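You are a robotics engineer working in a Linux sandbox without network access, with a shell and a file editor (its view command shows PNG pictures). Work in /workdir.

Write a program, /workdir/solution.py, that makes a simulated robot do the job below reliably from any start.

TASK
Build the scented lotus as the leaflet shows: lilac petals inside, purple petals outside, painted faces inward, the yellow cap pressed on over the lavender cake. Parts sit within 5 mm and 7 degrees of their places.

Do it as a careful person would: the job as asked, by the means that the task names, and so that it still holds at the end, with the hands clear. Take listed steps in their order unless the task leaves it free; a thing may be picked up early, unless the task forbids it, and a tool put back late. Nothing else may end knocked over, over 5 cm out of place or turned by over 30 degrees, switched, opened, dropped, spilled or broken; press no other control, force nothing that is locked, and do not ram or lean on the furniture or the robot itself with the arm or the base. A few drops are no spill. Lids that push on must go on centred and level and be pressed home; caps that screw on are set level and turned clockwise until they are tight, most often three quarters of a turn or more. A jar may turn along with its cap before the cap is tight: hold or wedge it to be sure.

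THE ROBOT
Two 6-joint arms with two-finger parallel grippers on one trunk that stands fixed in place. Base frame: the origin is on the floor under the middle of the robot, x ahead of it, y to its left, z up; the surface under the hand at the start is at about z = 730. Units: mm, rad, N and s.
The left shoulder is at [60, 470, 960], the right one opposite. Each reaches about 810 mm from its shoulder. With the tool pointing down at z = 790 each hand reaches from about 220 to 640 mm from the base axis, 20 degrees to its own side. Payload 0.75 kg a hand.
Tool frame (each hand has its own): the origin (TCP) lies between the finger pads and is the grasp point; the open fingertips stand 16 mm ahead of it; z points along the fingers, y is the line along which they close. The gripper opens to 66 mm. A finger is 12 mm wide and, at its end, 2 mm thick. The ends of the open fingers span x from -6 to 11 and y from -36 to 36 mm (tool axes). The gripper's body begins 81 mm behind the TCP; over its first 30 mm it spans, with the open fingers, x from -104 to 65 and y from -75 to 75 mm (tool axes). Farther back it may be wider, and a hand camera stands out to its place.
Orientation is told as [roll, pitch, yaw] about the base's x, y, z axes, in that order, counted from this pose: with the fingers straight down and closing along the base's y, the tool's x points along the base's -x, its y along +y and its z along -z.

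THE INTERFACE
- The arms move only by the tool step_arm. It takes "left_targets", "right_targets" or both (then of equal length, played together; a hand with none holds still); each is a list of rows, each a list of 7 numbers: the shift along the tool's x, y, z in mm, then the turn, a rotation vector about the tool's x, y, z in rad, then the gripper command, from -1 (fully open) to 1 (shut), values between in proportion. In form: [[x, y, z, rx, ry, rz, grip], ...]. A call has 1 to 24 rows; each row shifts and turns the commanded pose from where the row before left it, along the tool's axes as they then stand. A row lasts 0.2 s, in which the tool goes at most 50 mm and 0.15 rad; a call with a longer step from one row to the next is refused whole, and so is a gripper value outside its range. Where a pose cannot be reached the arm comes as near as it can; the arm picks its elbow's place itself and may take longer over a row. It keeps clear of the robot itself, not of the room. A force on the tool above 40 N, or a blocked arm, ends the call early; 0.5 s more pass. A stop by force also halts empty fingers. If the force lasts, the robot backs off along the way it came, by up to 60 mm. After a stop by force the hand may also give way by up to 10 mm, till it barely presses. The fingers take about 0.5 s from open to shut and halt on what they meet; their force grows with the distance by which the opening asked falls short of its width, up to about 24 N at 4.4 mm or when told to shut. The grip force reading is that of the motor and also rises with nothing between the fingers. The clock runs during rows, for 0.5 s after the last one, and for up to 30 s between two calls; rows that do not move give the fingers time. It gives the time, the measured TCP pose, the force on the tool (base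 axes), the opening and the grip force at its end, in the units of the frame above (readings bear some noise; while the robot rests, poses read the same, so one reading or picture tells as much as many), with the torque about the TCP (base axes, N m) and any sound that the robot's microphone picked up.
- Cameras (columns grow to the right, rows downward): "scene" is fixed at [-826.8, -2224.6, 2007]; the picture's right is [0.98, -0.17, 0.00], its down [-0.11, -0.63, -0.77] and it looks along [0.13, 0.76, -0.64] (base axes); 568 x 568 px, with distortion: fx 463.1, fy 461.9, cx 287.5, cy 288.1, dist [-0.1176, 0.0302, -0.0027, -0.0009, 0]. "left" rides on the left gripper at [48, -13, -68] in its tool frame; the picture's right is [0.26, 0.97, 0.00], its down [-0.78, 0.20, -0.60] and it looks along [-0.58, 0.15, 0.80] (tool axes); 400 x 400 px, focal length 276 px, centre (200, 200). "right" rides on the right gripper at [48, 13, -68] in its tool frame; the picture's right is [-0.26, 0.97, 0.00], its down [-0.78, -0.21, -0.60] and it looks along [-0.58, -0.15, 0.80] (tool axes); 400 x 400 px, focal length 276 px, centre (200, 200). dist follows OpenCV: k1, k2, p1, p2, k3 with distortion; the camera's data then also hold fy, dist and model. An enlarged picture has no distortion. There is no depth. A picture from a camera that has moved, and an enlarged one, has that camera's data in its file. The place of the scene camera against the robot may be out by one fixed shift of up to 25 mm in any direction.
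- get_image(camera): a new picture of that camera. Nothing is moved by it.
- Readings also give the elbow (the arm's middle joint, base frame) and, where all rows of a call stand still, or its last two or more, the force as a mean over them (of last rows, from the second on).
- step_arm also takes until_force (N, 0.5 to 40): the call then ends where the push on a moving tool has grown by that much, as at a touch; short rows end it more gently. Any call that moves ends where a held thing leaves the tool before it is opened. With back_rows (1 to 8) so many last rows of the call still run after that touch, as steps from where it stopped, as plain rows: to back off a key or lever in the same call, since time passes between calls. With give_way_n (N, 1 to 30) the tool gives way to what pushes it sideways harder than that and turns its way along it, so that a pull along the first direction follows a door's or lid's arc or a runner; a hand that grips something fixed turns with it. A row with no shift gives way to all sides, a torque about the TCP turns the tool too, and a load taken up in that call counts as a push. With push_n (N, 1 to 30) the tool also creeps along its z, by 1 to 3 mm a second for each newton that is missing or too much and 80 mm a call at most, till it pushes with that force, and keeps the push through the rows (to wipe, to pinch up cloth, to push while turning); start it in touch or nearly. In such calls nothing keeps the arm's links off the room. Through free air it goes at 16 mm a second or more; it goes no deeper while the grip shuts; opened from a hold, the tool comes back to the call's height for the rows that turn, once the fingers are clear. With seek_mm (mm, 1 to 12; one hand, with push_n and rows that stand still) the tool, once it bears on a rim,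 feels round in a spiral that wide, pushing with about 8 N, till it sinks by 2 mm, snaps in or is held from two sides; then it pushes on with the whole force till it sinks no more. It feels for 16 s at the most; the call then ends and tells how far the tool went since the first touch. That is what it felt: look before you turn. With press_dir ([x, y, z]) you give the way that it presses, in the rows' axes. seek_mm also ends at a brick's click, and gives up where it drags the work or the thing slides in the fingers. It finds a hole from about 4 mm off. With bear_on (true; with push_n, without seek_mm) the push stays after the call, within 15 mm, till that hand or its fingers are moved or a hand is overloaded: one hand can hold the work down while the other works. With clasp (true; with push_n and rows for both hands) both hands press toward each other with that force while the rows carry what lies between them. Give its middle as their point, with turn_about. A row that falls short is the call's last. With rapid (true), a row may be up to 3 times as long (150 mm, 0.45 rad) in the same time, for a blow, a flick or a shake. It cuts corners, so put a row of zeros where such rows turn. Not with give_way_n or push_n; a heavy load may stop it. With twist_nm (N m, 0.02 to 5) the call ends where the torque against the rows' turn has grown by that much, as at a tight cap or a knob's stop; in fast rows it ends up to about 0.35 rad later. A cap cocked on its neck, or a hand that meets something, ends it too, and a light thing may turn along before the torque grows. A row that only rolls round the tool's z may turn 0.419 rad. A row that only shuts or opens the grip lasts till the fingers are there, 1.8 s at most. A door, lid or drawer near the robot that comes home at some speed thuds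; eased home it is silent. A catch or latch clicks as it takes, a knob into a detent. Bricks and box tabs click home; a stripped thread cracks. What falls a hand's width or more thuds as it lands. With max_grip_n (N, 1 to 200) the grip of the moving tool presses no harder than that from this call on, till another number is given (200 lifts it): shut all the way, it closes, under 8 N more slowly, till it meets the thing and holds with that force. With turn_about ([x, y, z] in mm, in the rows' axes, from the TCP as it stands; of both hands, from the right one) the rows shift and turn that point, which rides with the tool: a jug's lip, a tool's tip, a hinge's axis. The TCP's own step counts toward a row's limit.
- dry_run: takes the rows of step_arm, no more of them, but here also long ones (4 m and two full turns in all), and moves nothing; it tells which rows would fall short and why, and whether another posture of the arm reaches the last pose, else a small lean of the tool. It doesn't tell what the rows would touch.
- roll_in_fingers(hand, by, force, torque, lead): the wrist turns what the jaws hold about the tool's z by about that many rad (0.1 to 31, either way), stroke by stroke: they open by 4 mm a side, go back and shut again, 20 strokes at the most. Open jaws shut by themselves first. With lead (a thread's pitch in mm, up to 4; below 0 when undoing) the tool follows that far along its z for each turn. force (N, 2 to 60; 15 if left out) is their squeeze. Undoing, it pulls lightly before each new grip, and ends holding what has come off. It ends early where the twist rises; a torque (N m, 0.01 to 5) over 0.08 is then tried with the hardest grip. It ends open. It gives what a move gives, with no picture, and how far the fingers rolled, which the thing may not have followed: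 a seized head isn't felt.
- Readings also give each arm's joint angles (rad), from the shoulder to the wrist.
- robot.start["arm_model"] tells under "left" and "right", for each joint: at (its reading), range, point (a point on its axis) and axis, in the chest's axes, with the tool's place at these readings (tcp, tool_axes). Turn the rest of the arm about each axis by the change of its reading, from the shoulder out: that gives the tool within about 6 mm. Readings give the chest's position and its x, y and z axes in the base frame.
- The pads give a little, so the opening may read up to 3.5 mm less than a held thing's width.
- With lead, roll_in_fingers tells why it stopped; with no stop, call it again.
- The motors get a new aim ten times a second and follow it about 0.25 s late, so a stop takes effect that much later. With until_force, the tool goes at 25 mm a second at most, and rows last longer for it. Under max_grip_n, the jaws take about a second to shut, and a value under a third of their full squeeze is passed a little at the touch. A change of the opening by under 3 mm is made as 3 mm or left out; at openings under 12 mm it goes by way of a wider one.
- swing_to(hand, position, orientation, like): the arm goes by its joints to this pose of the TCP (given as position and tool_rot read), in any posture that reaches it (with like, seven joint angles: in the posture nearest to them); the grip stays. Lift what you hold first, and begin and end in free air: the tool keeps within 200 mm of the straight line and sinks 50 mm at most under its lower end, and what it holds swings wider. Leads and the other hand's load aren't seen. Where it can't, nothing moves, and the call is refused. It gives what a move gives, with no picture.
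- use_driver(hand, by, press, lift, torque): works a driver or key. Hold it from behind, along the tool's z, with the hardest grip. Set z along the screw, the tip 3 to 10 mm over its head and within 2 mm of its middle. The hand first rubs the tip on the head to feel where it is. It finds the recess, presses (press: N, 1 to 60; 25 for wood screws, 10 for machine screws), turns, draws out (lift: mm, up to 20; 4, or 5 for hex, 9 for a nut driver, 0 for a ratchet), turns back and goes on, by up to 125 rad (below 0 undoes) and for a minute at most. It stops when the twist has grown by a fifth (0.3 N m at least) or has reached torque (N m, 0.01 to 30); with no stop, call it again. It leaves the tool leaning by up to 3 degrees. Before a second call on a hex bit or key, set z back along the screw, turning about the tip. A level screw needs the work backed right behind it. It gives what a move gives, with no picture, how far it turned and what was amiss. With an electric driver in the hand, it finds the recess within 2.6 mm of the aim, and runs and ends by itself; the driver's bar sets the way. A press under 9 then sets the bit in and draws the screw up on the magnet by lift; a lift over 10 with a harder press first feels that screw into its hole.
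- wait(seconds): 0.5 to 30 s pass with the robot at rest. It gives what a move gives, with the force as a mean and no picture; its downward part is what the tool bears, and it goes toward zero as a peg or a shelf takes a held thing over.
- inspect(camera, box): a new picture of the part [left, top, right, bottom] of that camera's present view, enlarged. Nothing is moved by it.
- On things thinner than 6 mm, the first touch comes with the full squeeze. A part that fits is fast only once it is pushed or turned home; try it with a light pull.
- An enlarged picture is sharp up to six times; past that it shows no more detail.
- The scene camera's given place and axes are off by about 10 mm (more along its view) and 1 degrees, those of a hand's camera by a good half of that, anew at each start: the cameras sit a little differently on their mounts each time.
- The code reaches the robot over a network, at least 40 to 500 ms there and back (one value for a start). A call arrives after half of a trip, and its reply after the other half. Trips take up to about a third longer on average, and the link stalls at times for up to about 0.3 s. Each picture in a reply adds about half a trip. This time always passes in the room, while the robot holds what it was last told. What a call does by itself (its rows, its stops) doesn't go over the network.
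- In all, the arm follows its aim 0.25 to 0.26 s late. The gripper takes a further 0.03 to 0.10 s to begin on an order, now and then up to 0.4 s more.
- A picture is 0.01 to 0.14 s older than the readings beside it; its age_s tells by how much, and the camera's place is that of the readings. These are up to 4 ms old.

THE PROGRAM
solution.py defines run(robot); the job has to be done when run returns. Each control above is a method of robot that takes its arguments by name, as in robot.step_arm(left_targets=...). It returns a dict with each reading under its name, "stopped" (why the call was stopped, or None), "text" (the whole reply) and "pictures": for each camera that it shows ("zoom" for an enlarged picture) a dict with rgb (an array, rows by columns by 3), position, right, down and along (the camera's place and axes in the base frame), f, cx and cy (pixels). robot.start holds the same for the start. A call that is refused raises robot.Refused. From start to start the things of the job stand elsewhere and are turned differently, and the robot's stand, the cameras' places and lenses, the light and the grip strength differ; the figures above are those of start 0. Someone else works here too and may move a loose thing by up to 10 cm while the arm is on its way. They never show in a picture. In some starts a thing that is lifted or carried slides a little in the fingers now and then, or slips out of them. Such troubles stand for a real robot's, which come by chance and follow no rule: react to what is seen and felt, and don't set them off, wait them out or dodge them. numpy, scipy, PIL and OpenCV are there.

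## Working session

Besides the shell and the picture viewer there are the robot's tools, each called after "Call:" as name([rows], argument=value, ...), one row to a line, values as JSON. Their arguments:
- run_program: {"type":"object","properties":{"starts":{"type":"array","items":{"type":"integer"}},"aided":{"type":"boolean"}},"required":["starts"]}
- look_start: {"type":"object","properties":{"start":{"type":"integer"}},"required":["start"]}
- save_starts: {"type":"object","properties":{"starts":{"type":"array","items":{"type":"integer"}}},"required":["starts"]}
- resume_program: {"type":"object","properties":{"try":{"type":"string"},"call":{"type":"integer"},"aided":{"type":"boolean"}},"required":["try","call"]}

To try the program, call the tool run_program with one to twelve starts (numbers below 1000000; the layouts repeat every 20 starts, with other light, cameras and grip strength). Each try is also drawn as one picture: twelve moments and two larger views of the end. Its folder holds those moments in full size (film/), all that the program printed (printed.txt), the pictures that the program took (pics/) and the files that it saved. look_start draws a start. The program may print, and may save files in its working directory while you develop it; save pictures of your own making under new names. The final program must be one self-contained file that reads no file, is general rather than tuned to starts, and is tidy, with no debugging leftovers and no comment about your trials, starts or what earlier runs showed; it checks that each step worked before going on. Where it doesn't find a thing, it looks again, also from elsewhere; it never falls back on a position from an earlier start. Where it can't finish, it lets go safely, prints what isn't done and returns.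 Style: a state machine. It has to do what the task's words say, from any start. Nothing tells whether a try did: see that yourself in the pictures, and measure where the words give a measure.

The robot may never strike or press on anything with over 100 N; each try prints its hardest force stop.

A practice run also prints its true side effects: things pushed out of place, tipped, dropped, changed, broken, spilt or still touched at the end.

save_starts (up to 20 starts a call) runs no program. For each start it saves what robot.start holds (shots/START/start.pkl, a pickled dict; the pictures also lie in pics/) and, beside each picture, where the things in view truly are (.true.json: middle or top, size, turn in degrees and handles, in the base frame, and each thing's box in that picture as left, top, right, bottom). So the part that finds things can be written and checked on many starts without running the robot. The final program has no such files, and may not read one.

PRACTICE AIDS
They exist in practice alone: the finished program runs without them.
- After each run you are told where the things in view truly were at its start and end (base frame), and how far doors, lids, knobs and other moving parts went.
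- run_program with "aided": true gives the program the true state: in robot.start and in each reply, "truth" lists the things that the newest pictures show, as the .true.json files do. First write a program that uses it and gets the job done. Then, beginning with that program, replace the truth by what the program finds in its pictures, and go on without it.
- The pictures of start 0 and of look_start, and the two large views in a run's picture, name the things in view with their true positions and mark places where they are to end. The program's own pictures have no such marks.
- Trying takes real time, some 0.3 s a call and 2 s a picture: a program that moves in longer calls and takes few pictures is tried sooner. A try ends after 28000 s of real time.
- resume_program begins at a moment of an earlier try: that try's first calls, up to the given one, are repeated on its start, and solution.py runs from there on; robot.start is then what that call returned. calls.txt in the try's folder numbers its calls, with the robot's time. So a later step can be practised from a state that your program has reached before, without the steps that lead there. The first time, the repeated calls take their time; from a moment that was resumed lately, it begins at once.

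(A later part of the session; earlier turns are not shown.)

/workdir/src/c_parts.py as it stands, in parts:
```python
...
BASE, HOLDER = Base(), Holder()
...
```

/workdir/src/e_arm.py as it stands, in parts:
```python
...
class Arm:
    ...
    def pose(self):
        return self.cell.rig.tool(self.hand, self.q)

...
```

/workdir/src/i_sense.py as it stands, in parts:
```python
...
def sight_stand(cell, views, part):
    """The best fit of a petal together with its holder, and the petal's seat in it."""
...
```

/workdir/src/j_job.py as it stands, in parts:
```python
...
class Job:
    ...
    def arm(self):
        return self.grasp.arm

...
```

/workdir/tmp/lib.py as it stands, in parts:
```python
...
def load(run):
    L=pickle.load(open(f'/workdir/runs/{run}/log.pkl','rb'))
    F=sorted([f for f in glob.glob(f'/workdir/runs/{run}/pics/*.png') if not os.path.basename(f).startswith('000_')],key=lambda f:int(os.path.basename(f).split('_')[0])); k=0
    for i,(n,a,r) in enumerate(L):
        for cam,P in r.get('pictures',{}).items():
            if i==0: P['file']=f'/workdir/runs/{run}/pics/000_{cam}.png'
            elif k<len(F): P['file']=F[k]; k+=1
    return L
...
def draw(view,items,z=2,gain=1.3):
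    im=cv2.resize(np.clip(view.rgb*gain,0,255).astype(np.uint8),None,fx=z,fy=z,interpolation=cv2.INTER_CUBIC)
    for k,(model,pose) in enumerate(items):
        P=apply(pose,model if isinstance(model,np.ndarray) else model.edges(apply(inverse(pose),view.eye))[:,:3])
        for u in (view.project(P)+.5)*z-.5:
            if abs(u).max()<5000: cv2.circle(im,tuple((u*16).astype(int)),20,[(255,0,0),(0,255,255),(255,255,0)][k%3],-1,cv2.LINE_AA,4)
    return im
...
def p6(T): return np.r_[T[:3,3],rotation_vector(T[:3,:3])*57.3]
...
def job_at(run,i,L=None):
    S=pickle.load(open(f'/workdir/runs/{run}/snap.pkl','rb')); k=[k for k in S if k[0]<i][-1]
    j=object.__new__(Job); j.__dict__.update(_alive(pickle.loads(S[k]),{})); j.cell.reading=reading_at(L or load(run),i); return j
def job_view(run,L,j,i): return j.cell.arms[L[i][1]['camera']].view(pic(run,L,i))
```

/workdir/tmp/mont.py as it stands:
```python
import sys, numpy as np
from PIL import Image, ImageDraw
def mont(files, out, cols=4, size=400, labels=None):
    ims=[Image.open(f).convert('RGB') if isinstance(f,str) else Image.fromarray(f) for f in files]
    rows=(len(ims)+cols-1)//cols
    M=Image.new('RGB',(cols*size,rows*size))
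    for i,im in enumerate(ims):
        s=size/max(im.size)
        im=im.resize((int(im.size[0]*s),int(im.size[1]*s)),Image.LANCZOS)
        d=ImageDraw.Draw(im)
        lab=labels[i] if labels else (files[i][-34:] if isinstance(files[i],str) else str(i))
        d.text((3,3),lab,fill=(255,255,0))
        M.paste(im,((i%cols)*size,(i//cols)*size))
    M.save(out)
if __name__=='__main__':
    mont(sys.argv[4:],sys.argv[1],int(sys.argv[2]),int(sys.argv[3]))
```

Call:
run_program(starts=[102,103,104,107,108,109,110,111,112,113], aided=true)

```text
start 102: the program ran to its end; ended at 1107 s after 490 calls; force stops 0; side effects: none; picture: runs/019_start102/film.png
truly, at the start (base frame, mm): scent cup middle [506.0, 282.0, 752.0], turned 91.0 degrees; lavender cake middle [584.0, 333.0, 754.0], turned -136.0 degrees; lilac petal middle [358.0, 305.0, 810.0], turned -90.0 degrees; lilac petal middle [418.0, 342.0, 810.0], turned -90.0 degrees; lilac petal middle [478.0, 379.0, 810.0], turned -90.0 degrees; lilac petal middle [538.0, 416.0, 810.0], turned -90.0 degrees; lilac petal middle [598.0, 453.0, 810.0], turned -90.0 degrees; purple petal middle [351.0, -145.0, 825.0], turned -90.0 degrees; purple petal middle [411.0, -182.0, 825.0], turned -90.0 degrees; purple petal middle [471.0, -219.0, 825.0], turned -90.0 degrees; purple petal middle [531.0, -256.0, 825.0], turned -90.0 degrees; purple petal middle [591.0, -293.0, 825.0], turned -90.0 degrees; flower heart cap middle [472.0, -75.0, 754.0], turned 153.0 degrees; grey craft board middle [480.0, 80.0, 744.0], turned -90.0 degrees; lotus base middle [515.0, 80.0, 764.0], turned -90.0 degrees
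truly, at the end (base frame, mm): scent cup middle [517.0, 78.0, 776.0], turned -135.0 degrees; lilac petal middle [472.0, 111.0, 833.0], turned 54.0 degrees; lilac petal middle [473.0, 47.0, 833.0], turned 126.0 degrees; lilac petal middle [534.0, 27.0, 833.0], turned -162.0 degrees; lilac petal middle [572.0, 79.0, 833.0], turned -90.0 degrees; lilac petal middle [534.0, 131.0, 833.0], turned -18.0 degrees; purple petal middle [403.0, 79.0, 835.0], turned 90.0 degrees; purple petal middle [482.0, 187.0, 835.0], turned 18.0 degrees; purple petal middle [612.0, 142.0, 836.0], turned -56.0 degrees; purple petal middle [609.0, 12.0, 835.0], turned -126.0 degrees; purple petal middle [482.0, -29.0, 835.0], turned 162.0 degrees; flower heart cap middle [517.0, 78.0, 798.0], turned -178.0 degrees
last: 488 == finish purple petal t=1096 built 13

start 103: the program ran to its end; ended at 912 s after 473 calls; force stops 0; side effects: none; picture: runs/019_start103/film.png
truly, at the start (base frame, mm): scent cup middle [288.0, 85.0, 752.0], turned 139.0 degrees; lavender cake middle [363.0, 182.0, 754.0], turned 166.0 degrees; lilac petal middle [488.0, 366.0, 810.0], turned -90.0 degrees; lilac petal middle [548.0, 403.0, 810.0], turned -90.0 degrees; purple petal middle [301.0, -195.0, 825.0], turned -90.0 degrees; purple petal middle [361.0, -232.0, 825.0], turned -90.0 degrees; purple petal middle [421.0, -269.0, 825.0], turned -90.0 degrees; purple petal middle [481.0, -306.0, 825.0], turned -90.0 degrees; purple petal middle [541.0, -343.0, 825.0], turned -90.0 degrees; flower heart cap middle [575.0, -206.0, 754.0], turned -27.0 degrees; lotus base middle [465.0, 30.0, 764.0], turned -90.0 degrees; grey craft board middle [430.0, 30.0, 744.0], turned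 -90.0 degrees
truly, at the end (base frame, mm): scent cup middle [465.0, 29.0, 776.0], turned 158.0 degrees; lilac petal middle [420.0, 61.0, 833.0], turned 54.0 degrees; lilac petal middle [420.0, -3.0, 833.0], turned 126.0 degrees; lilac petal middle [481.0, -24.0, 833.0], turned -162.0 degrees; lilac petal middle [519.0, 29.0, 833.0], turned -90.0 degrees; lilac petal middle [482.0, 81.0, 833.0], turned -18.0 degrees; purple petal middle [351.0, 29.0, 835.0], turned 90.0 degrees; purple petal middle [429.0, 137.0, 835.0], turned 18.0 degrees; purple petal middle [556.0, 95.0, 835.0], turned -54.0 degrees; purple petal middle [556.0, -38.0, 835.0], turned -126.0 degrees; purple petal middle [429.0, -79.0, 835.0], turned 162.0 degrees; flower heart cap middle [465.0, 29.0, 798.0], turned 32.0 degrees
last: 471 == finish purple petal t=903 built 13

start 104: the program ran to its end; ended at 905 s after 480 calls; force stops 0; side effects: none; picture: runs/019_start104/film.png
truly, at the start (base frame, mm): scent cup middle [394.0, 392.0, 752.0], turned -175.0 degrees; lavender cake middle [509.0, 197.0, 754.0], turned 170.0 degrees; lilac petal middle [308.0, 255.0, 810.0], turned -90.0 degrees; lilac petal middle [368.0, 292.0, 810.0], turned -90.0 degrees; lilac petal middle [428.0, 329.0, 810.0], turned -90.0 degrees; lilac petal middle [488.0, 366.0, 810.0], turned -90.0 degrees; lilac petal middle [548.0, 403.0, 810.0], turned -90.0 degrees; purple petal middle [301.0, -195.0, 825.0], turned -90.0 degrees; purple petal middle [361.0, -232.0, 825.0], turned -90.0 degrees; purple petal middle [421.0, -269.0, 825.0], turned -90.0 degrees; purple petal middle [481.0, -306.0, 825.0], turned -90.0 degrees; purple petal middle [541.0, -343.0, 825.0],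 turned -90.0 degrees; flower heart cap middle [460.0, -181.0, 754.0], turned -175.0 degrees; lotus base middle [465.0, 30.0, 764.0], turned -90.0 degrees; grey craft board middle [430.0, 30.0, 744.0], turned -90.0 degrees; scented lotus leaflet middle [761.0, 49.0, 863.0], turned -78.0 degrees
truly, at the end (base frame, mm): scent cup middle [463.0, 29.0, 776.0], turned -142.0 degrees; lilac petal middle [419.0, 61.0, 833.0], turned 54.0 degrees; lilac petal middle [419.0, -4.0, 833.0], turned 126.0 degrees; lilac petal middle [480.0, -23.0, 833.0], turned -162.0 degrees; lilac petal middle [518.0, 29.0, 833.0], turned -90.0 degrees; lilac petal middle [480.0, 81.0, 833.0], turned -18.0 degrees; purple petal middle [349.0, 29.0, 835.0], turned 90.0 degrees; purple petal middle [428.0, 137.0, 835.0], turned 18.0 degrees; purple petal middle [555.0, 95.0, 836.0], turned -54.0 degrees; purple petal middle [555.0, -38.0, 835.0], turned -126.0 degrees; purple petal middle [428.0, -79.0, 835.0], turned 162.0 degrees; flower heart cap middle [463.0, 29.0, 798.0], turned 7.0 degrees
last: 478 == finish purple petal t=896 built 13

start 107: the program ran to its end; ended at 1227 s after 535 calls; force stops 0; side effects: none; picture: runs/019_start107/film.png
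truly, at the start (base frame, mm): scent cup middle [329.0, 434.0, 752.0], turned 54.0 degrees; lavender cake middle [593.0, 223.0, 754.0], turned 37.0 degrees; lilac petal middle [308.0, 305.0, 810.0], turned -90.0 degrees; lilac petal middle [368.0, 342.0, 810.0], turned -90.0 degrees; lilac petal middle [428.0, 379.0, 810.0], turned -90.0 degrees; lilac petal middle [488.0, 416.0, 810.0], turned -90.0 degrees; lilac petal middle [548.0, 453.0, 810.0], turned -90.0 degrees; purple petal middle [301.0, -145.0, 825.0], turned -90.0 degrees; purple petal middle [361.0, -182.0, 825.0], turned -90.0 degrees; purple petal middle [421.0, -219.0, 825.0], turned -90.0 degrees; purple petal middle [481.0, -256.0, 825.0], turned -90.0 degrees; purple petal middle [541.0, -293.0, 825.0], turned -90.0 degrees; flower heart cap middle [550.0, -208.0, 754.0], turned -3.0 degrees; lotus base middle [465.0, 80.0, 764.0], turned -90.0 degrees; grey craft board middle [430.0, 80.0, 744.0], turned -90.0 degrees; scented lotus leaflet middle [745.0, 56.0, 863.0], turned -89.0 degrees
truly, at the end (base frame, mm): scent cup middle [468.0, 82.0, 776.0], turned 160.0 degrees; lilac petal middle [485.0, 134.0, 833.0], turned -19.0 degrees; lilac petal middle [424.0, 115.0, 833.0], turned 53.0 degrees; lilac petal middle [424.0, 50.0, 833.0], turned 125.0 degrees; lilac petal middle [484.0, 30.0, 833.0], turned -163.0 degrees; purple petal middle [298.0, -145.0, 825.0], turned -90.0 degrees; purple petal middle [434.0, 190.0, 835.0], turned 17.0 degrees; purple petal middle [559.0, 14.0, 835.0], turned -127.0 degrees; purple petal middle [432.0, -26.0, 835.0], turned 161.0 degrees; flower heart cap middle [468.0, 82.0, 798.0], turned 63.0 degrees; lotus base middle [468.0, 82.0, 764.0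], turned -163.0 degrees; grey craft board middle [431.0, 80.0, 744.0], turned -90.0 degrees; scented lotus leaflet middle [745.0, 56.0, 863.0], turned -89.0 degrees
Traceback (most recent call last):
  File "solution.py", line 1851, in run
    job.run()
    ~~~~~~~^^
  File "solution.py", line 1441, in run
    state = state()
  File "solution.py", line 1534, in choose
    self.part = min(loose, key=lambda part: np.linalg.norm(part.place[:2, 3]))
                ~~~^^^^^^^^^^^^^^^^^^^^^^^^^^^^^^^^^^^^^^^^^^^^^^^^^^^^^^^^^^^
ValueError: min() iterable argument is empty
last:  self.part = min(loose, key=lambda part: np.linalg.norm(part.place[:2, 3]))
                ~~~^^^^^^^^^^^^^^^^^^^^^^^^^^^^^^^^^^^^^^^^^^^^^^^^^^^^^^^^^^^
ValueError: min() iterable argument is empty
 built 12

start 108: the program ran to its end; ended at 917 s after 482 calls; force stops 0; side effects: none; picture: runs/019_start108/film.png
truly, at the start (base frame, mm): scent cup middle [361.0, 367.0, 752.0], turned -36.0 degrees; lavender cake middle [593.0, 341.0, 754.0], turned -20.0 degrees; lilac petal middle [308.0, 255.0, 810.0], turned -90.0 degrees; lilac petal middle [368.0, 292.0, 810.0], turned -90.0 degrees; lilac petal middle [428.0, 329.0, 810.0], turned -90.0 degrees; lilac petal middle [488.0, 366.0, 810.0], turned -90.0 degrees; lilac petal middle [548.0, 403.0, 810.0], turned -90.0 degrees; purple petal middle [301.0, -195.0, 825.0], turned -90.0 degrees; purple petal middle [361.0, -232.0, 825.0], turned -90.0 degrees; purple petal middle [421.0, -269.0, 825.0], turned -90.0 degrees; purple petal middle [481.0, -306.0, 825.0], turned -90.0 degrees; purple petal middle [541.0, -343.0, 825.0], turned -90.0 degrees; flower heart cap middle [295.0, 4.0, 754.0], turned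 -91.0 degrees; lotus base middle [465.0, 30.0, 764.0], turned -90.0 degrees; grey craft board middle [430.0, 30.0, 744.0], turned -90.0 degrees
truly, at the end (base frame, mm): scent cup middle [465.0, 30.0, 776.0], turned 24.0 degrees; lilac petal middle [582.0, 39.0, 741.0], turned 21.0 degrees; lilac petal middle [421.0, -2.0, 833.0], turned 127.0 degrees; lilac petal middle [482.0, -21.0, 833.0], turned -161.0 degrees; lilac petal middle [520.0, 32.0, 833.0], turned -89.0 degrees; lilac petal middle [481.0, 83.0, 833.0], turned -17.0 degrees; purple petal middle [351.0, 29.0, 835.0], turned 91.0 degrees; purple petal middle [428.0, 138.0, 835.0], turned 19.0 degrees; purple petal middle [556.0, 98.0, 836.0], turned -54.0 degrees; purple petal middle [558.0, -35.0, 835.0], turned -125.0 degrees; purple petal middle [431.0, -78.0, 835.0], turned 163.0 degrees; flower heart cap middle [465.0, 30.0, 798.0], turned -71.0 degrees
last: 480 == finish purple petal t=908 built 13

start 109: the program ran to its end; ended at 106 s after 41 calls; force stops 0; side effects: none; picture: runs/019_start109/film.png
truly, at the start (base frame, mm): scent cup middle [399.0, 386.0, 752.0], turned 84.0 degrees; lavender cake middle [495.0, 474.0, 745.0], turned -6.0 degrees; lilac petal middle [358.0, 255.0, 810.0], turned -90.0 degrees; lilac petal middle [418.0, 292.0, 810.0], turned -90.0 degrees; lilac petal middle [478.0, 329.0, 810.0], turned -90.0 degrees; lilac petal middle [538.0, 366.0, 810.0], turned -90.0 degrees; lilac petal middle [598.0, 403.0, 810.0], turned -90.0 degrees; purple petal middle [351.0, -195.0, 825.0], turned -90.0 degrees; purple petal middle [411.0, -232.0, 825.0], turned -90.0 degrees; purple petal middle [471.0, -269.0, 825.0], turned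 -90.0 degrees; purple petal middle [531.0, -306.0, 825.0], turned -90.0 degrees; purple petal middle [591.0, -343.0, 825.0], turned -90.0 degrees; flower heart cap middle [450.0, -136.0, 754.0], turned 36.0 degrees; grey craft board middle [480.0, 30.0, 744.0], turned -90.0 degrees; lotus base middle [515.0, 30.0, 764.0], turned -90.0 degrees
truly, at the end (base frame, mm): scent cup middle [399.0, 386.0, 752.0], turned 84.0 degrees; lavender cake middle [495.0, 474.0, 745.0], turned -6.0 degrees; lilac petal middle [358.0, 255.0, 810.0], turned -90.0 degrees; lilac petal middle [418.0, 292.0, 810.0], turned -90.0 degrees; lilac petal middle [478.0, 329.0, 810.0], turned -90.0 degrees; lilac petal middle [538.0, 366.0, 810.0], turned -90.0 degrees; lilac petal middle [598.0, 403.0, 810.0], turned -90.0 degrees; purple petal middle [351.0, -195.0, 825.0], turned -90.0 degrees; purple petal middle [411.0, -232.0, 825.0], turned -90.0 degrees; purple petal middle [471.0, -269.0, 825.0], turned -90.0 degrees; purple petal middle [531.0, -306.0, 825.0], turned -90.0 degrees; purple petal middle [591.0, -343.0, 825.0], turned -90.0 degrees; flower heart cap middle [450.0, -136.0, 754.0], turned 36.0 degrees
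Traceback (most recent call last):
  File "solution.py", line 1851, in run
    job.run()
    ~~~~~~~^^
  File "solution.py", line 1441, in run
    state = state()
  File "solution.py", line 1506, in survey
    log("parts", *[(p.model.name[:3], p.place[:3, 3].round(), round(heading(p.place[:, 0]) * 57)) for p in cell.parts])
                                      ~~~~~~~^^^^^^^
TypeError: 'NoneType' object is not subscriptable
last: odel.name[:3], p.place[:3, 3].round(), round(heading(p.place[:, 0]) * 57)) for p in cell.parts])
                                      ~~~~~~~^^^^^^^
TypeError: 'NoneType' object is not subscriptable
 built 0

start 110: the program ran to its end; ended at 919 s after 486 calls; force stops 0; side effects: none; picture: runs/019_start110/film.png
truly, at the start (base frame, mm): scent cup middle [351.0, 226.0, 752.0], turned -20.0 degrees; lilac petal middle [308.0, 255.0, 810.0], turned -90.0 degrees; lilac petal middle [368.0, 292.0, 810.0], turned -90.0 degrees; lilac petal middle [428.0, 329.0, 810.0], turned -90.0 degrees; lilac petal middle [488.0, 366.0, 810.0], turned -90.0 degrees; lilac petal middle [548.0, 403.0, 810.0], turned -90.0 degrees; purple petal middle [301.0, -195.0, 825.0], turned -90.0 degrees; purple petal middle [361.0, -232.0, 825.0], turned -90.0 degrees; purple petal middle [421.0, -269.0, 825.0], turned -90.0 degrees; purple petal middle [481.0, -306.0, 825.0], turned -90.0 degrees; purple petal middle [541.0, -343.0, 825.0], turned -90.0 degrees; flower heart cap middle [563.0, -154.0, 754.0], turned -44.0 degrees; lotus base middle [465.0, 30.0, 764.0], turned -90.0 degrees; grey craft board middle [430.0, 30.0, 744.0], turned -90.0 degrees; scented lotus leaflet middle [763.0, 53.0, 863.0], turned -80.0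 degrees
truly, at the end (base frame, mm): scent cup middle [471.0, 31.0, 776.0], turned -138.0 degrees; lilac petal middle [427.0, 64.0, 833.0], turned 54.0 degrees; lilac petal middle [426.0, -1.0, 833.0], turned 126.0 degrees; lilac petal middle [488.0, -21.0, 833.0], turned -162.0 degrees; lilac petal middle [526.0, 31.0, 833.0], turned -90.0 degrees; lilac petal middle [489.0, 83.0, 833.0], turned -18.0 degrees; purple petal middle [357.0, 32.0, 835.0], turned 90.0 degrees; purple petal middle [436.0, 139.0, 835.0], turned 18.0 degrees; purple petal middle [564.0, 97.0, 836.0], turned -55.0 degrees; purple petal middle [562.0, -37.0, 835.0], turned -126.0 degrees; purple petal middle [435.0, -77.0, 835.0], turned 162.0 degrees; flower heart cap middle [471.0, 31.0, 798.0], turned -14.0 degrees
last: 484 == finish purple petal t=910 built 13

start 111: the program ran to its end; ended at 105 s after 45 calls; force stops 0; side effects: none; picture: runs/019_start111/film.png
truly, at the start (base frame, mm): scent cup middle [347.0, 142.0, 752.0], turned -92.0 degrees; lavender cake middle [419.0, 289.0, 754.0], turned -6.0 degrees; lilac petal middle [358.0, 305.0, 810.0], turned -90.0 degrees; lilac petal middle [418.0, 342.0, 810.0], turned -90.0 degrees; lilac petal middle [478.0, 379.0, 810.0], turned -90.0 degrees; lilac petal middle [537.0, 416.0, 810.0], turned -90.0 degrees; lilac petal middle [598.0, 453.0, 810.0], turned -90.0 degrees; purple petal middle [351.0, -145.0, 825.0], turned -90.0 degrees; purple petal middle [411.0, -182.0, 825.0], turned -90.0 degrees; purple petal middle [471.0, -219.0, 825.0], turned -90.0 degrees; purple petal middle [531.0, -256.0, 825.0], turned -90.0 degrees; purple petal middle [591.0, -293.0, 825.0], turned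 -90.0 degrees; flower heart cap middle [582.0, -189.0, 754.0], turned 171.0 degrees; grey craft board middle [480.0, 80.0, 744.0], turned -90.0 degrees; lotus base middle [515.0, 80.0, 764.0], turned -90.0 degrees; scented lotus leaflet middle [797.0, 140.0, 863.0], turned -98.0 degrees
truly, at the end (base frame, mm): scent cup middle [358.0, 46.0, 752.0], turned -92.0 degrees; lilac petal middle [358.0, 305.0, 810.0], turned -90.0 degrees; lilac petal middle [418.0, 342.0, 810.0], turned -90.0 degrees; lilac petal middle [478.0, 379.0, 810.0], turned -90.0 degrees; purple petal middle [351.0, -145.0, 825.0], turned -90.0 degrees; purple petal middle [411.0, -182.0, 825.0], turned -90.0 degrees; purple petal middle [471.0, -219.0, 825.0], turned -90.0 degrees; purple petal middle [531.0, -256.0, 825.0], turned -90.0 degrees; purple petal middle [591.0, -293.0, 825.0], turned -90.0 degrees; flower heart cap middle [582.0, -189.0, 754.0], turned 171.0 degrees; grey craft board middle [480.0, 80.0, 744.0], turned -90.0 degrees; lotus base middle [515.0, 80.0, 764.0], turned -90.0 degrees; scented lotus leaflet middle [797.0, 140.0, 863.0], turned -98.0 degrees
Setback: the scent cup is not where it was None
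Traceback (most recent call last):
  File "solution.py", line 1851, in run
    job.run()
    ~~~~~~~^^
  File "solution.py", line 1436, in run
    log("STATE", state.__name__)
    ~~~^^^^^^^^^^^^^^^^^^^^^^^^^
  File "solution.py", line 1815, in log
    SNAP[n,a[1]]=_pk.dumps(_plain(keep)); job.cell.robot=r; job.cell.reading=rd
                 ~~~~~~~~~^^^^^^^^^^^^^^
_pickle.PicklingError: Can't pickle <class '<run_path>.Lost'>: import of module '<run_path>' failed
last: dumps(_plain(keep)); job.cell.robot=r; job.cell.reading=rd
                 ~~~~~~~~~^^^^^^^^^^^^^^
_pickle.PicklingError: Can't pickle <class '<run_path>.Lost'>: import of module '<run_path>' failed
 built 0

start 112: the program ran to its end; ended at 77 s after 38 calls; force stops 0; side effects: none; picture: runs/019_start112/film.png
truly, at the start (base frame, mm): scent cup middle [485.0, 452.0, 749.0], turned 17.0 degrees; lavender cake middle [498.0, 228.0, 754.0], turned -152.0 degrees; lilac petal middle [308.0, 255.0, 810.0], turned -90.0 degrees; lilac petal middle [368.0, 292.0, 810.0], turned -90.0 degrees; lilac petal middle [428.0, 329.0, 810.0], turned -90.0 degrees; lilac petal middle [488.0, 366.0, 810.0], turned -90.0 degrees; lilac petal middle [548.0, 403.0, 810.0], turned -90.0 degrees; purple petal middle [301.0, -195.0, 825.0], turned -90.0 degrees; purple petal middle [361.0, -232.0, 825.0], turned -90.0 degrees; purple petal middle [421.0, -269.0, 825.0], turned -90.0 degrees; purple petal middle [481.0, -306.0, 825.0], turned -90.0 degrees; purple petal middle [541.0, -343.0, 825.0], turned -90.0 degrees; flower heart cap middle [449.0, -197.0, 754.0], turned 68.0 degrees; lotus base middle [465.0, 30.0, 764.0], turned -90.0 degrees; grey craft board middle [430.0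, 30.0, 744.0], turned -90.0 degrees; scented lotus leaflet middle [764.0, 43.0, 863.0], turned -85.0 degrees
truly, at the end (base frame, mm): scent cup middle [485.0, 452.0, 749.0], turned 17.0 degrees; lavender cake middle [498.0, 228.0, 754.0], turned -152.0 degrees; lilac petal middle [308.0, 255.0, 810.0], turned -90.0 degrees; lilac petal middle [368.0, 292.0, 810.0], turned -90.0 degrees; lilac petal middle [428.0, 329.0, 810.0], turned -90.0 degrees; lilac petal middle [488.0, 366.0, 810.0], turned -90.0 degrees; lilac petal middle [548.0, 403.0, 810.0], turned -90.0 degrees; purple petal middle [301.0, -195.0, 825.0], turned -90.0 degrees; purple petal middle [361.0, -232.0, 825.0], turned -90.0 degrees; purple petal middle [421.0, -269.0, 825.0], turned -90.0 degrees; purple petal middle [481.0, -306.0, 825.0], turned -90.0 degrees; purple petal middle [541.0, -343.0, 825.0], turned -90.0 degrees; flower heart cap middle [449.0, -197.0, 754.0], turned 68.0 degrees
Traceback (most recent call last):
  File "solution.py", line 1851, in run
    job.run()
    ~~~~~~~^^
  File "solution.py", line 1441, in run
    state = state()
  File "solution.py", line 1506, in survey
    log("parts", *[(p.model.name[:3], p.place[:3, 3].round(), round(heading(p.place[:, 0]) * 57)) for p in cell.parts])
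                                      ~~~~~~~^^^^^^^
TypeError: 'NoneType' object is not subscriptable
last: odel.name[:3], p.place[:3, 3].round(), round(heading(p.place[:, 0]) * 57)) for p in cell.parts])
                                      ~~~~~~~^^^^^^^
TypeError: 'NoneType' object is not subscriptable
 built 0

start 113: the program ran to its end; ended at 941 s after 479 calls; force stops 0; side effects: none; picture: runs/019_start113/film.png
truly, at the start (base frame, mm): scent cup middle [522.0, 252.0, 752.0], turned 53.0 degrees; lavender cake middle [304.0, -32.0, 754.0], turned -174.0 degrees; lilac petal middle [368.0, 292.0, 810.0], turned -90.0 degrees; lilac petal middle [428.0, 329.0, 810.0], turned -90.0 degrees; lilac petal middle [488.0, 366.0, 810.0], turned -90.0 degrees; lilac petal middle [548.0, 403.0, 810.0], turned -90.0 degrees; purple petal middle [301.0, -195.0, 825.0], turned -90.0 degrees; purple petal middle [361.0, -232.0, 825.0], turned -90.0 degrees; purple petal middle [421.0, -269.0, 825.0], turned -90.0 degrees; purple petal middle [481.0, -306.0, 825.0], turned -90.0 degrees; purple petal middle [541.0, -343.0, 825.0], turned -90.0 degrees; flower heart cap middle [403.0, -139.0, 754.0], turned 105.0 degrees; lotus base middle [465.0, 30.0, 764.0], turned -90.0 degrees; grey craft board middle [430.0, 30.0, 744.0], turned -90.0 degrees
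truly, at the end (base frame, mm): scent cup middle [467.0, 33.0, 776.0], turned 12.0 degrees; lilac petal middle [422.0, 65.0, 833.0], turned 54.0 degrees; lilac petal middle [422.0, 1.0, 833.0], turned 126.0 degrees; lilac petal middle [483.0, -20.0, 833.0], turned -162.0 degrees; lilac petal middle [521.0, 32.0, 833.0], turned -90.0 degrees; lilac petal middle [484.0, 84.0, 833.0], turned -18.0 degrees; purple petal middle [353.0, 33.0, 835.0], turned 90.0 degrees; purple petal middle [431.0, 140.0, 835.0], turned 18.0 degrees; purple petal middle [559.0, 98.0, 836.0], turned -55.0 degrees; purple petal middle [432.0, -76.0, 835.0], turned 162.0 degrees; flower heart cap middle [467.0, 33.0, 798.0], turned -53.0 degrees
last: 477 == finish purple petal t=932 built 13
```

```bash
cd /workdir && cat > tmp/tr.py <<'E'
exec(open('/workdir/tmp/lib.py').read())
run,name=sys.argv[1],sys.argv[2]; a,b=int(sys.argv[3]),int(sys.argv[4])
L=load(run)
for i in range(a,min(b,len(L))):
    r=L[i][2]; T=[t for t in r.get('truth',[]) if name in t['name']]
    if r.get('pictures') or r.get('heard') or r.get('stopped'): print(i,L[i][0],r.get('heard',''),r.get('stopped') or '',[(t.get('centre'),t.get('yaw'),t.get('tilt')) for t in T])
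E
grep -v "==" runs/019_start108/trace.txt | sed -n '/^10[0-9] grasp left/,+32p' | cut -c1-140;  python3 tmp/tr.py 019_start108 lilac 105 150 | cut -c1-260
```

```text
104 grasp left [ 0.   0.1 -1. ] 0.00 0.00 0.68
109 loose 0.83 54 [-1.3 -9.   3.5  1.1  3.2  3.5]
112 grip 2.70 32.80
117 held 0 0 0.45 252 [ 8.4 -3.8 -0.5  3.4  6.3 -0.7]
117 held 6 0 0.46 250 [ 6.3  0.7  5.6  0.1  4.  -1. ]
117 held 0 0.15 0.47 240 [ 7.3  0.2 -1.3 -0.8  7.9 -1.5]
117 held 0 -0.15 0.53 141 [-13.8  -0.3   0.    0.2 -13.5  -0.6]
117 held 14 0 0.49 235 [ 5.4  1.5 13.8 -1.   2.1  0.2]
117 held 6 0.30 0.39 240 [14.6 -3.6  1.4  3.  17.3  0.2]
117 held 6 -0.30 0.58 118 [-15.1   0.2   5.5  -1.  -15.9  -0.2]
117 base left 0.73 571 [-0.8  0.9  0.   0.1  0.1  0. ]
117 offset [-1.1 16.9 32.2] [13.5 -8.1  3.3]
120 held 0 0 0.50 122 [ 0.2 -0.1 -0.2 -0.  -0.5  0.2]
120 held 6 0 0.51 137 [-1.4  0.4  5.8  0.3 -0.7  1.5]
120 held 0 0.15 0.49 202 [ 4.5 -3.3  1.1  2.9  7.4  0.1]
120 held 0 -0.15 0.51 106 [-8.8 -3.  -1.4  1.9 -6.8 -0.4]
120 held 14 0 0.54 132 [-3.3  0.9 13.8 -1.  -1.1  1.1]
120 held 6 0.30 0.25 199 [26.  -1.   5.1  0.8 20.5  0.3]
120 held 6 -0.30 0.45 81 [-22.1  -1.7  -0.2   1.4 -18.3  -1.3]
120 base left 0.74 560 [ 0.4  0.4 -0.6  0.1 -0.   0.1]
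120 offset [-1.6  0.5 24. ] [1.1 0.2 1.5]
123 held 0 0 0.49 141 [ 0.1  0.  -0.2 -0.1 -0.7  0.6]
123 held 6 0 0.53 145 [ 0.5  0.5  5.9 -0.7  0.3  1.2]
123 held 0 0.15 0.41 159 [ 9.4 -2.5  0.9  1.8  6.7  0.3]
123 held 0 -0.15 0.45 101 [-12.   -2.6  -2.2   1.7  -7.6  -1. ]
123 held 14 0 0.45 132 [ 5.  -1.5 14.2  1.   0.7 -1.4]
123 held 6 0.30 0.37 174 [25.4 -3.2  6.6  2.  14.8 -1. ]
123 held 6 -0.30 0.39 123 [-28.5  -1.   -3.5   1.4 -20.7  -2.2]
123 base left 0.74 590 [-0.2 -0.5 -0.3  0.1  0.1 -0.1]
123 offset [-0.6 -2.  30.5] [-0.1  1.   1.2]
124 lower 13.00 0.00 [-1.9  1.1 15.5] [ 7.  -2.3  2.7] 2.70 None
125 lower -2 0 [ 1.4 -1.5 -1.8] [ 2.8 -0.9  2.4] 2.70 None
126 lower -2 4 [ 0.6 -2.  -3. ] [ 7.9 -3.   4.1] 2.70 None
109 get_image   [([308.0, 255.0, 810.0], -90.0, 3), ([368.0, 292.0, 810.0], -90.0, 3), ([428.0, 329.0, 810.0], -90.0, 3), ([488.0, 366.0, 810.0], -90.0, 3), ([548.0, 403.0, 810.0], -90.0, 3)]
116 get_image   [([409.0, 54.0, 868.0], 54.0, 12), ([368.0, 292.0, 810.0], -90.0, 3), ([428.0, 329.0, 810.0], -90.0, 3), ([488.0, 366.0, 810.0], -90.0, 3), ([548.0, 403.0, 810.0], -90.0, 3)]
117 inspect   [([409.0, 54.0, 868.0], 54.0, 12), ([368.0, 292.0, 810.0], -90.0, 3), ([428.0, 329.0, 810.0], -90.0, 3), ([488.0, 366.0, 810.0], -90.0, 3), ([548.0, 403.0, 810.0], -90.0, 3)]
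119 get_image   [([408.0, 52.0, 872.0], 57.0, 19), ([368.0, 292.0, 810.0], -90.0, 3), ([428.0, 329.0, 810.0], -90.0, 3), ([488.0, 366.0, 810.0], -90.0, 3), ([548.0, 403.0, 810.0], -90.0, 3)]
120 inspect   [([408.0, 52.0, 872.0], 57.0, 19), ([368.0, 292.0, 810.0], -90.0, 3), ([428.0, 329.0, 810.0], -90.0, 3), ([488.0, 366.0, 810.0], -90.0, 3), ([548.0, 403.0, 810.0], -90.0, 3)]
122 get_image   [([406.0, 53.0, 884.0], 58.0, 19), ([368.0, 292.0, 810.0], -90.0, 3), ([428.0, 329.0, 810.0], -90.0, 3), ([488.0, 366.0, 810.0], -90.0, 3), ([548.0, 403.0, 810.0], -90.0, 3)]
123 inspect   [([406.0, 53.0, 884.0], 58.0, 19), ([368.0, 292.0, 810.0], -90.0, 3), ([428.0, 329.0, 810.0], -90.0, 3), ([488.0, 366.0, 810.0], -90.0, 3), ([548.0, 403.0, 810.0], -90.0, 3)]
132 get_image   [([411.0, 48.0, 843.0], 57.0, 20), ([368.0, 292.0, 810.0], -90.0, 3), ([428.0, 329.0, 810.0], -90.0, 3), ([488.0, 366.0, 810.0], -90.0, 3), ([548.0, 403.0, 810.0], -90.0, 3)]
133 inspect   [([411.0, 48.0, 843.0], 57.0, 20), ([368.0, 292.0, 810.0], -90.0, 3), ([428.0, 329.0, 810.0], -90.0, 3), ([488.0, 366.0, 810.0], -90.0, 3), ([548.0, 403.0, 810.0], -90.0, 3)]
139 get_image   [([411.0, 48.0, 843.0], 57.0, 20), ([368.0, 292.0, 810.0], -90.0, 3), ([428.0, 329.0, 810.0], -90.0, 3), ([488.0, 366.0, 810.0], -90.0, 3), ([548.0, 403.0, 810.0], -90.0, 3)]
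149 get_image   [([466.0, 94.0, 841.0], -13.0, 25), ([369.0, 292.0, 810.0], -90.0, 3), ([428.0, 329.0, 810.0], -90.0, 3), ([488.0, 366.0, 810.0], -90.0, 3), ([549.0, 403.0, 810.0], -90.0, 3)]
```

```bash
cd /workdir && for r in runs/019*; do echo $r; grep -c "== back_off" $r/trace.txt; grep placed $r/trace.txt | awk '{printf "%s ",$3}'; echo; grep " loose" $r/trace.txt | awk '{printf "%s ",$3}'; echo; grep "held" $r/trace.txt | awk '{printf "%s ",$5}'; echo;  grep " grip " $r/trace.txt | awk '{printf "%s ",$3}'; echo; done
```

```text
runs/019_start102
1
0.79 0.79 0.84 0.63 0.86 0.75 0.76 0.67 0.84 0.82 0.83 0.85 0.58 
0.83 0.81 0.84 0.82 0.81 0.83 0.84 0.83 0.82 0.84 0.84 0.84 0.81 
0.76 0.75 0.78 0.79 0.72 0.72 0.71 0.71 0.71 0.69 0.68 0.67 0.66 0.66 0.67 
40.00 29.90 46.00 2.90 2.90 2.90 2.90 2.90 2.90 2.90 2.90 2.90 2.90 
runs/019_start103
1
0.80 0.82 0.80 0.75 0.76 0.76 0.76 0.81 0.80 0.83 0.82 0.79 0.82 
0.83 0.77 0.78 0.81 0.80 0.79 0.82 0.80 0.79 0.81 0.79 0.79 0.78 
0.65 0.65 0.69 0.69 0.74 0.72 0.73 0.72 0.79 0.70 0.70 0.60 0.60 0.63 0.62 0.61 
40.60 30.10 46.10 2.90 2.90 2.90 2.90 2.90 2.90 2.90 2.90 2.90 2.90 
runs/019_start104
1
0.81 0.81 0.86 0.87 0.87 0.86 0.87 0.73 0.87 0.84 0.87 0.85 0.63 
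0.82 0.77 0.82 0.80 0.82 0.81 0.82 0.77 0.84 0.85 0.83 0.84 0.84 
0.66 0.74 0.75 0.73 0.74 0.72 0.71 0.73 0.73 0.71 0.69 0.70 0.71 0.69 
40.20 29.60 46.00 2.70 2.70 2.70 2.70 3.10 2.70 2.70 2.70 2.70 2.70 
runs/019_start107
1
0.80 0.85 0.86 0.84 0.76 0.79 0.80 0.81 0.67 0.60 0.60 0.69 
0.83 0.76 0.84 0.83 0.80 0.80 0.79 0.82 0.83 0.83 0.83 0.80 
0.67 0.73 0.84 0.83 0.68 0.74 0.73 0.69 0.78 0.63 0.63 0.66 0.61 
40.10 29.80 45.80 2.90 2.90 2.90 2.90 2.90 2.90 2.90 2.90 2.90 
runs/019_start108
0
0.80 0.84 0.84 0.59 0.87 0.87 0.86 0.87 0.83 0.84 0.83 0.76 0.58 
0.84 0.78 0.83 0.83 0.82 0.84 0.82 0.83 0.84 0.84 0.85 0.85 0.83 
0.72 0.70 0.78 0.45 0.46 0.47 0.53 0.49 0.39 0.58 0.50 0.51 0.49 0.51 0.54 0.25 0.45 0.49 0.53 0.41 0.45 0.45 0.37 0.39 0.47 0.46 0.51 0.58 0.51 0.43 0.44 0.50 0.43 0.31 0.50 0.50 0.48 0.50 0.56 0.53 0.49 0.64 0.75 0.61 0.68 0.75 0.72 0.74 0.74 0.69 
41.00 29.60 45.60 2.70 2.70 2.70 2.70 2.70 2.70 2.70 2.70 2.70 2.70 
runs/019_start109
0




runs/019_start110
3
0.81 0.79 0.84 0.86 0.86 0.85 0.85 0.72 0.83 0.86 0.84 0.51 0.55 
0.83 0.78 0.84 0.77 0.81 0.82 0.82 0.79 0.84 0.84 0.84 0.84 0.82 
0.60 0.59 0.72 0.77 0.70 0.70 0.68 0.69 0.68 0.75 0.67 0.66 0.67 0.66 0.65 0.70 
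40.00 29.70 45.40 3.00 3.00 3.00 3.00 3.00 3.00 3.00 3.00 3.00 3.00 
runs/019_start111
0

0.20 


runs/019_start112
0




runs/019_start113
1
0.80 0.81 0.87 0.87 0.87 0.87 0.87 0.71 0.85 0.56 0.81 0.84 0.58 
0.81 0.79 0.85 0.81 0.81 0.80 0.82 0.82 0.85 0.85 0.85 0.85 0.83 
0.72 0.76 0.85 0.61 0.74 0.72 0.73 0.75 0.69 0.70 0.68 0.68 0.68 0.70 
39.70 29.80 45.90 2.90 2.90 2.90 2.90 2.90 2.90 2.90 2.90 2.90 2.90 
```

```bash
cd /workdir && cat > tmp/t.py <<'E'
exec(open('tmp/lib.py').read())
ims=[]
for run,ns in (('019_start108',[116,117]),('019_start104',[None])):
    L=load(run)
    if ns==[None]:
        S=pickle.load(open(f'runs/{run}/snap.pkl','rb')); n=[k[0] for k in S if k[1]=='align'][4]; ns=[n+1,n+2]
    for n in ns:
        j=job_at(run,ns[0],L); v=job_view(run,L,j,n)
        print(run,n,v.rgb.shape,p6(j.held))
        im=draw(v,[(j.part.model,j.arm.pose@j.held)],z=2,gain=1.2)
        ims.append(cv2.resize(im,(700,700)))
cv2.imwrite('tmp/m.png',np.vstack([np.hstack(ims[:2]),np.hstack(ims[2:])])[...,::-1])
E
python3 tmp/t.py
```

```text
019_start108 116 (400, 400, 3) [   9.67    0.     71.68  124.2  -124.2    -6.51]
019_start108 117 (400, 400, 3) [   9.67    0.     71.68  124.2  -124.2    -6.51]
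019_start104 124 (400, 400, 3) [  10.54   -0.19   71.84  124.91 -124.65   -6.06]
019_start104 125 (400, 400, 3) [  10.54   -0.19   71.84  124.91 -124.65   -6.06]
```

View /workdir/tmp/m.png

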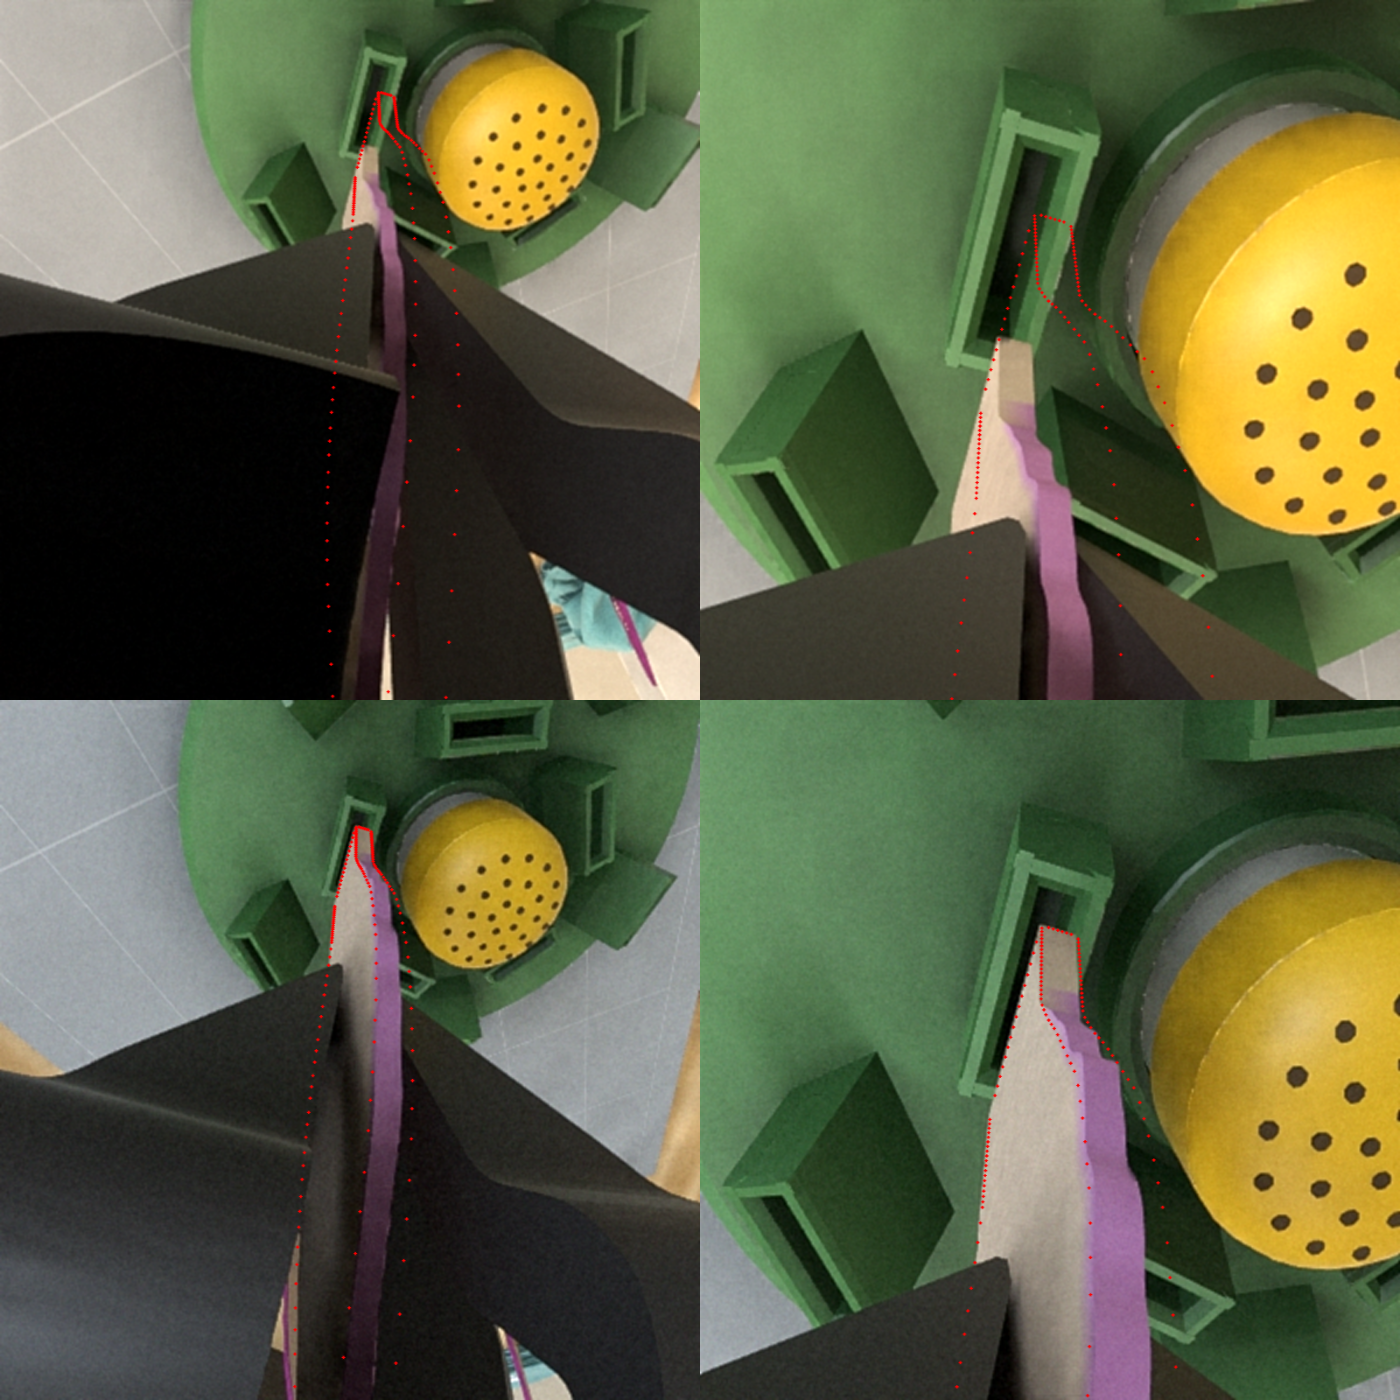

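```bash
cd /workdir && grep " loose\|parts" runs/019_start108/trace.txt | cut -c1-400; cat > tmp/t.py <<'E'
exec(open('tmp/lib.py').read())
ims=[]
for run in ['019_start108']:
    L=load(run); S=pickle.load(open(f'runs/{run}/snap.pkl','rb'))
    for n in [k[0] for k in S if k[1]=='take'][3:7]:
        j=job_at(run,n,L); v=job_view(run,L,j,n); old=j.cell.holders[j.part.holder]
        f,seat=sight_stand(j.cell,[v],j.part)
        print(n,f.match,p6(f.pose),p6(seat),np.sqrt(np.diag(np.linalg.inv(f.info))))
        im=draw(v,[(HOLDER,f.pose),(j.part.model,f.pose@seat)],z=3)[:750,300:900]
        ims.append(cv2.resize(im,(450,560)))
cv2.imwrite('tmp/m.png',np.hstack(ims)[...,::-1])
E
python3 tmp/t.py
```

```text
40 parts (sce [356. 369. 738.] 0) (lav [586. 343. 739.] 0) (yel [291.   8. 740.] 0) (lil [361. 295. 741.] 0) (lil [424. 333. 742.] 2) (lil [544. 406. 742.] 2) (lil [300. 255. 741.] 1) (lil [480. 368. 741.] 0) (pur [ 545. -339.  746.] 1) (pur [ 484. -302.  746.] 2) (pur [ 424. -265.  744.] 1) (pur [ 364. -227.  744.] 2) (pur [ 303. -191.  745.] -4)
45 loose 0.84 304 [-0.4 -0.  -0.5  0.1 -0.6  0. ]
66 loose 0.78 124 [ 1.6 -0.1  0.7 -0.1  0.3  0. ]
84 loose 0.83 107 [-0.4 -2.1 -0.1 -0.3 -0.2 -0. ]
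109 loose 0.83 54 [-1.3 -9.   3.5  1.1  3.2  3.5]
154 loose 0.82 67 [-1.7 -8.8  2.6 -0.5  3.4  1.1]
197 loose 0.84 60 [ -3.8 -12.    2.3  -1.1   4.    0.3]
239 loose 0.82 101 [-1.  -0.5  3.3  0.2  2.8  0.1]
278 loose 0.83 70 [-3.8 -9.7  2.1 -0.5  4.8 -2.2]
305 loose 0.84 137 [ 0.3 -2.2 -1.6 -0.1 -2.2  3. ]
344 loose 0.84 108 [ 0.  -0.9  0.3 -0.6 -2.4 -2.4]
383 loose 0.85 118 [ 0.9  0.5 -0.2 -0.3 -2.6 -1.2]
422 loose 0.85 114 [ 1.6  0.6 -1.9 -0.1 -2.9 -1.8]
461 loose 0.83 162 [ 0.4  1.5 -2.6  0.3 -1.9 -1.1]
109 0.8289914702065784 [299.65 246.04 740.11   0.02  -0.43   4.31] [-0.8   0.    4.04  0.    5.73  0.  ] [ 1.8   6.1  13.19  0.09  0.01  0.04]
154 0.8194786480943956 [359.76 286.03 739.95   0.04  -0.63   0.83] [-0.8   0.    4.04  0.    5.73  0.  ] [ 1.34  8.   11.18  0.09  0.01  0.04]
197 0.8406417667376621 [420.93 320.92 739.87   0.05   0.78   2.04] [-0.4   0.    4.01  0.    2.87  0.  ] [ 1.32  5.05 12.69  0.06  0.01  0.05]
239 0.8220414984057334 [480.11 367.87 740.26   0.1   -0.07   0.34] [-0.8   0.    4.04  0.    5.73  0.  ] [0.72 1.16 6.44 0.05 0.01 0.02]
```

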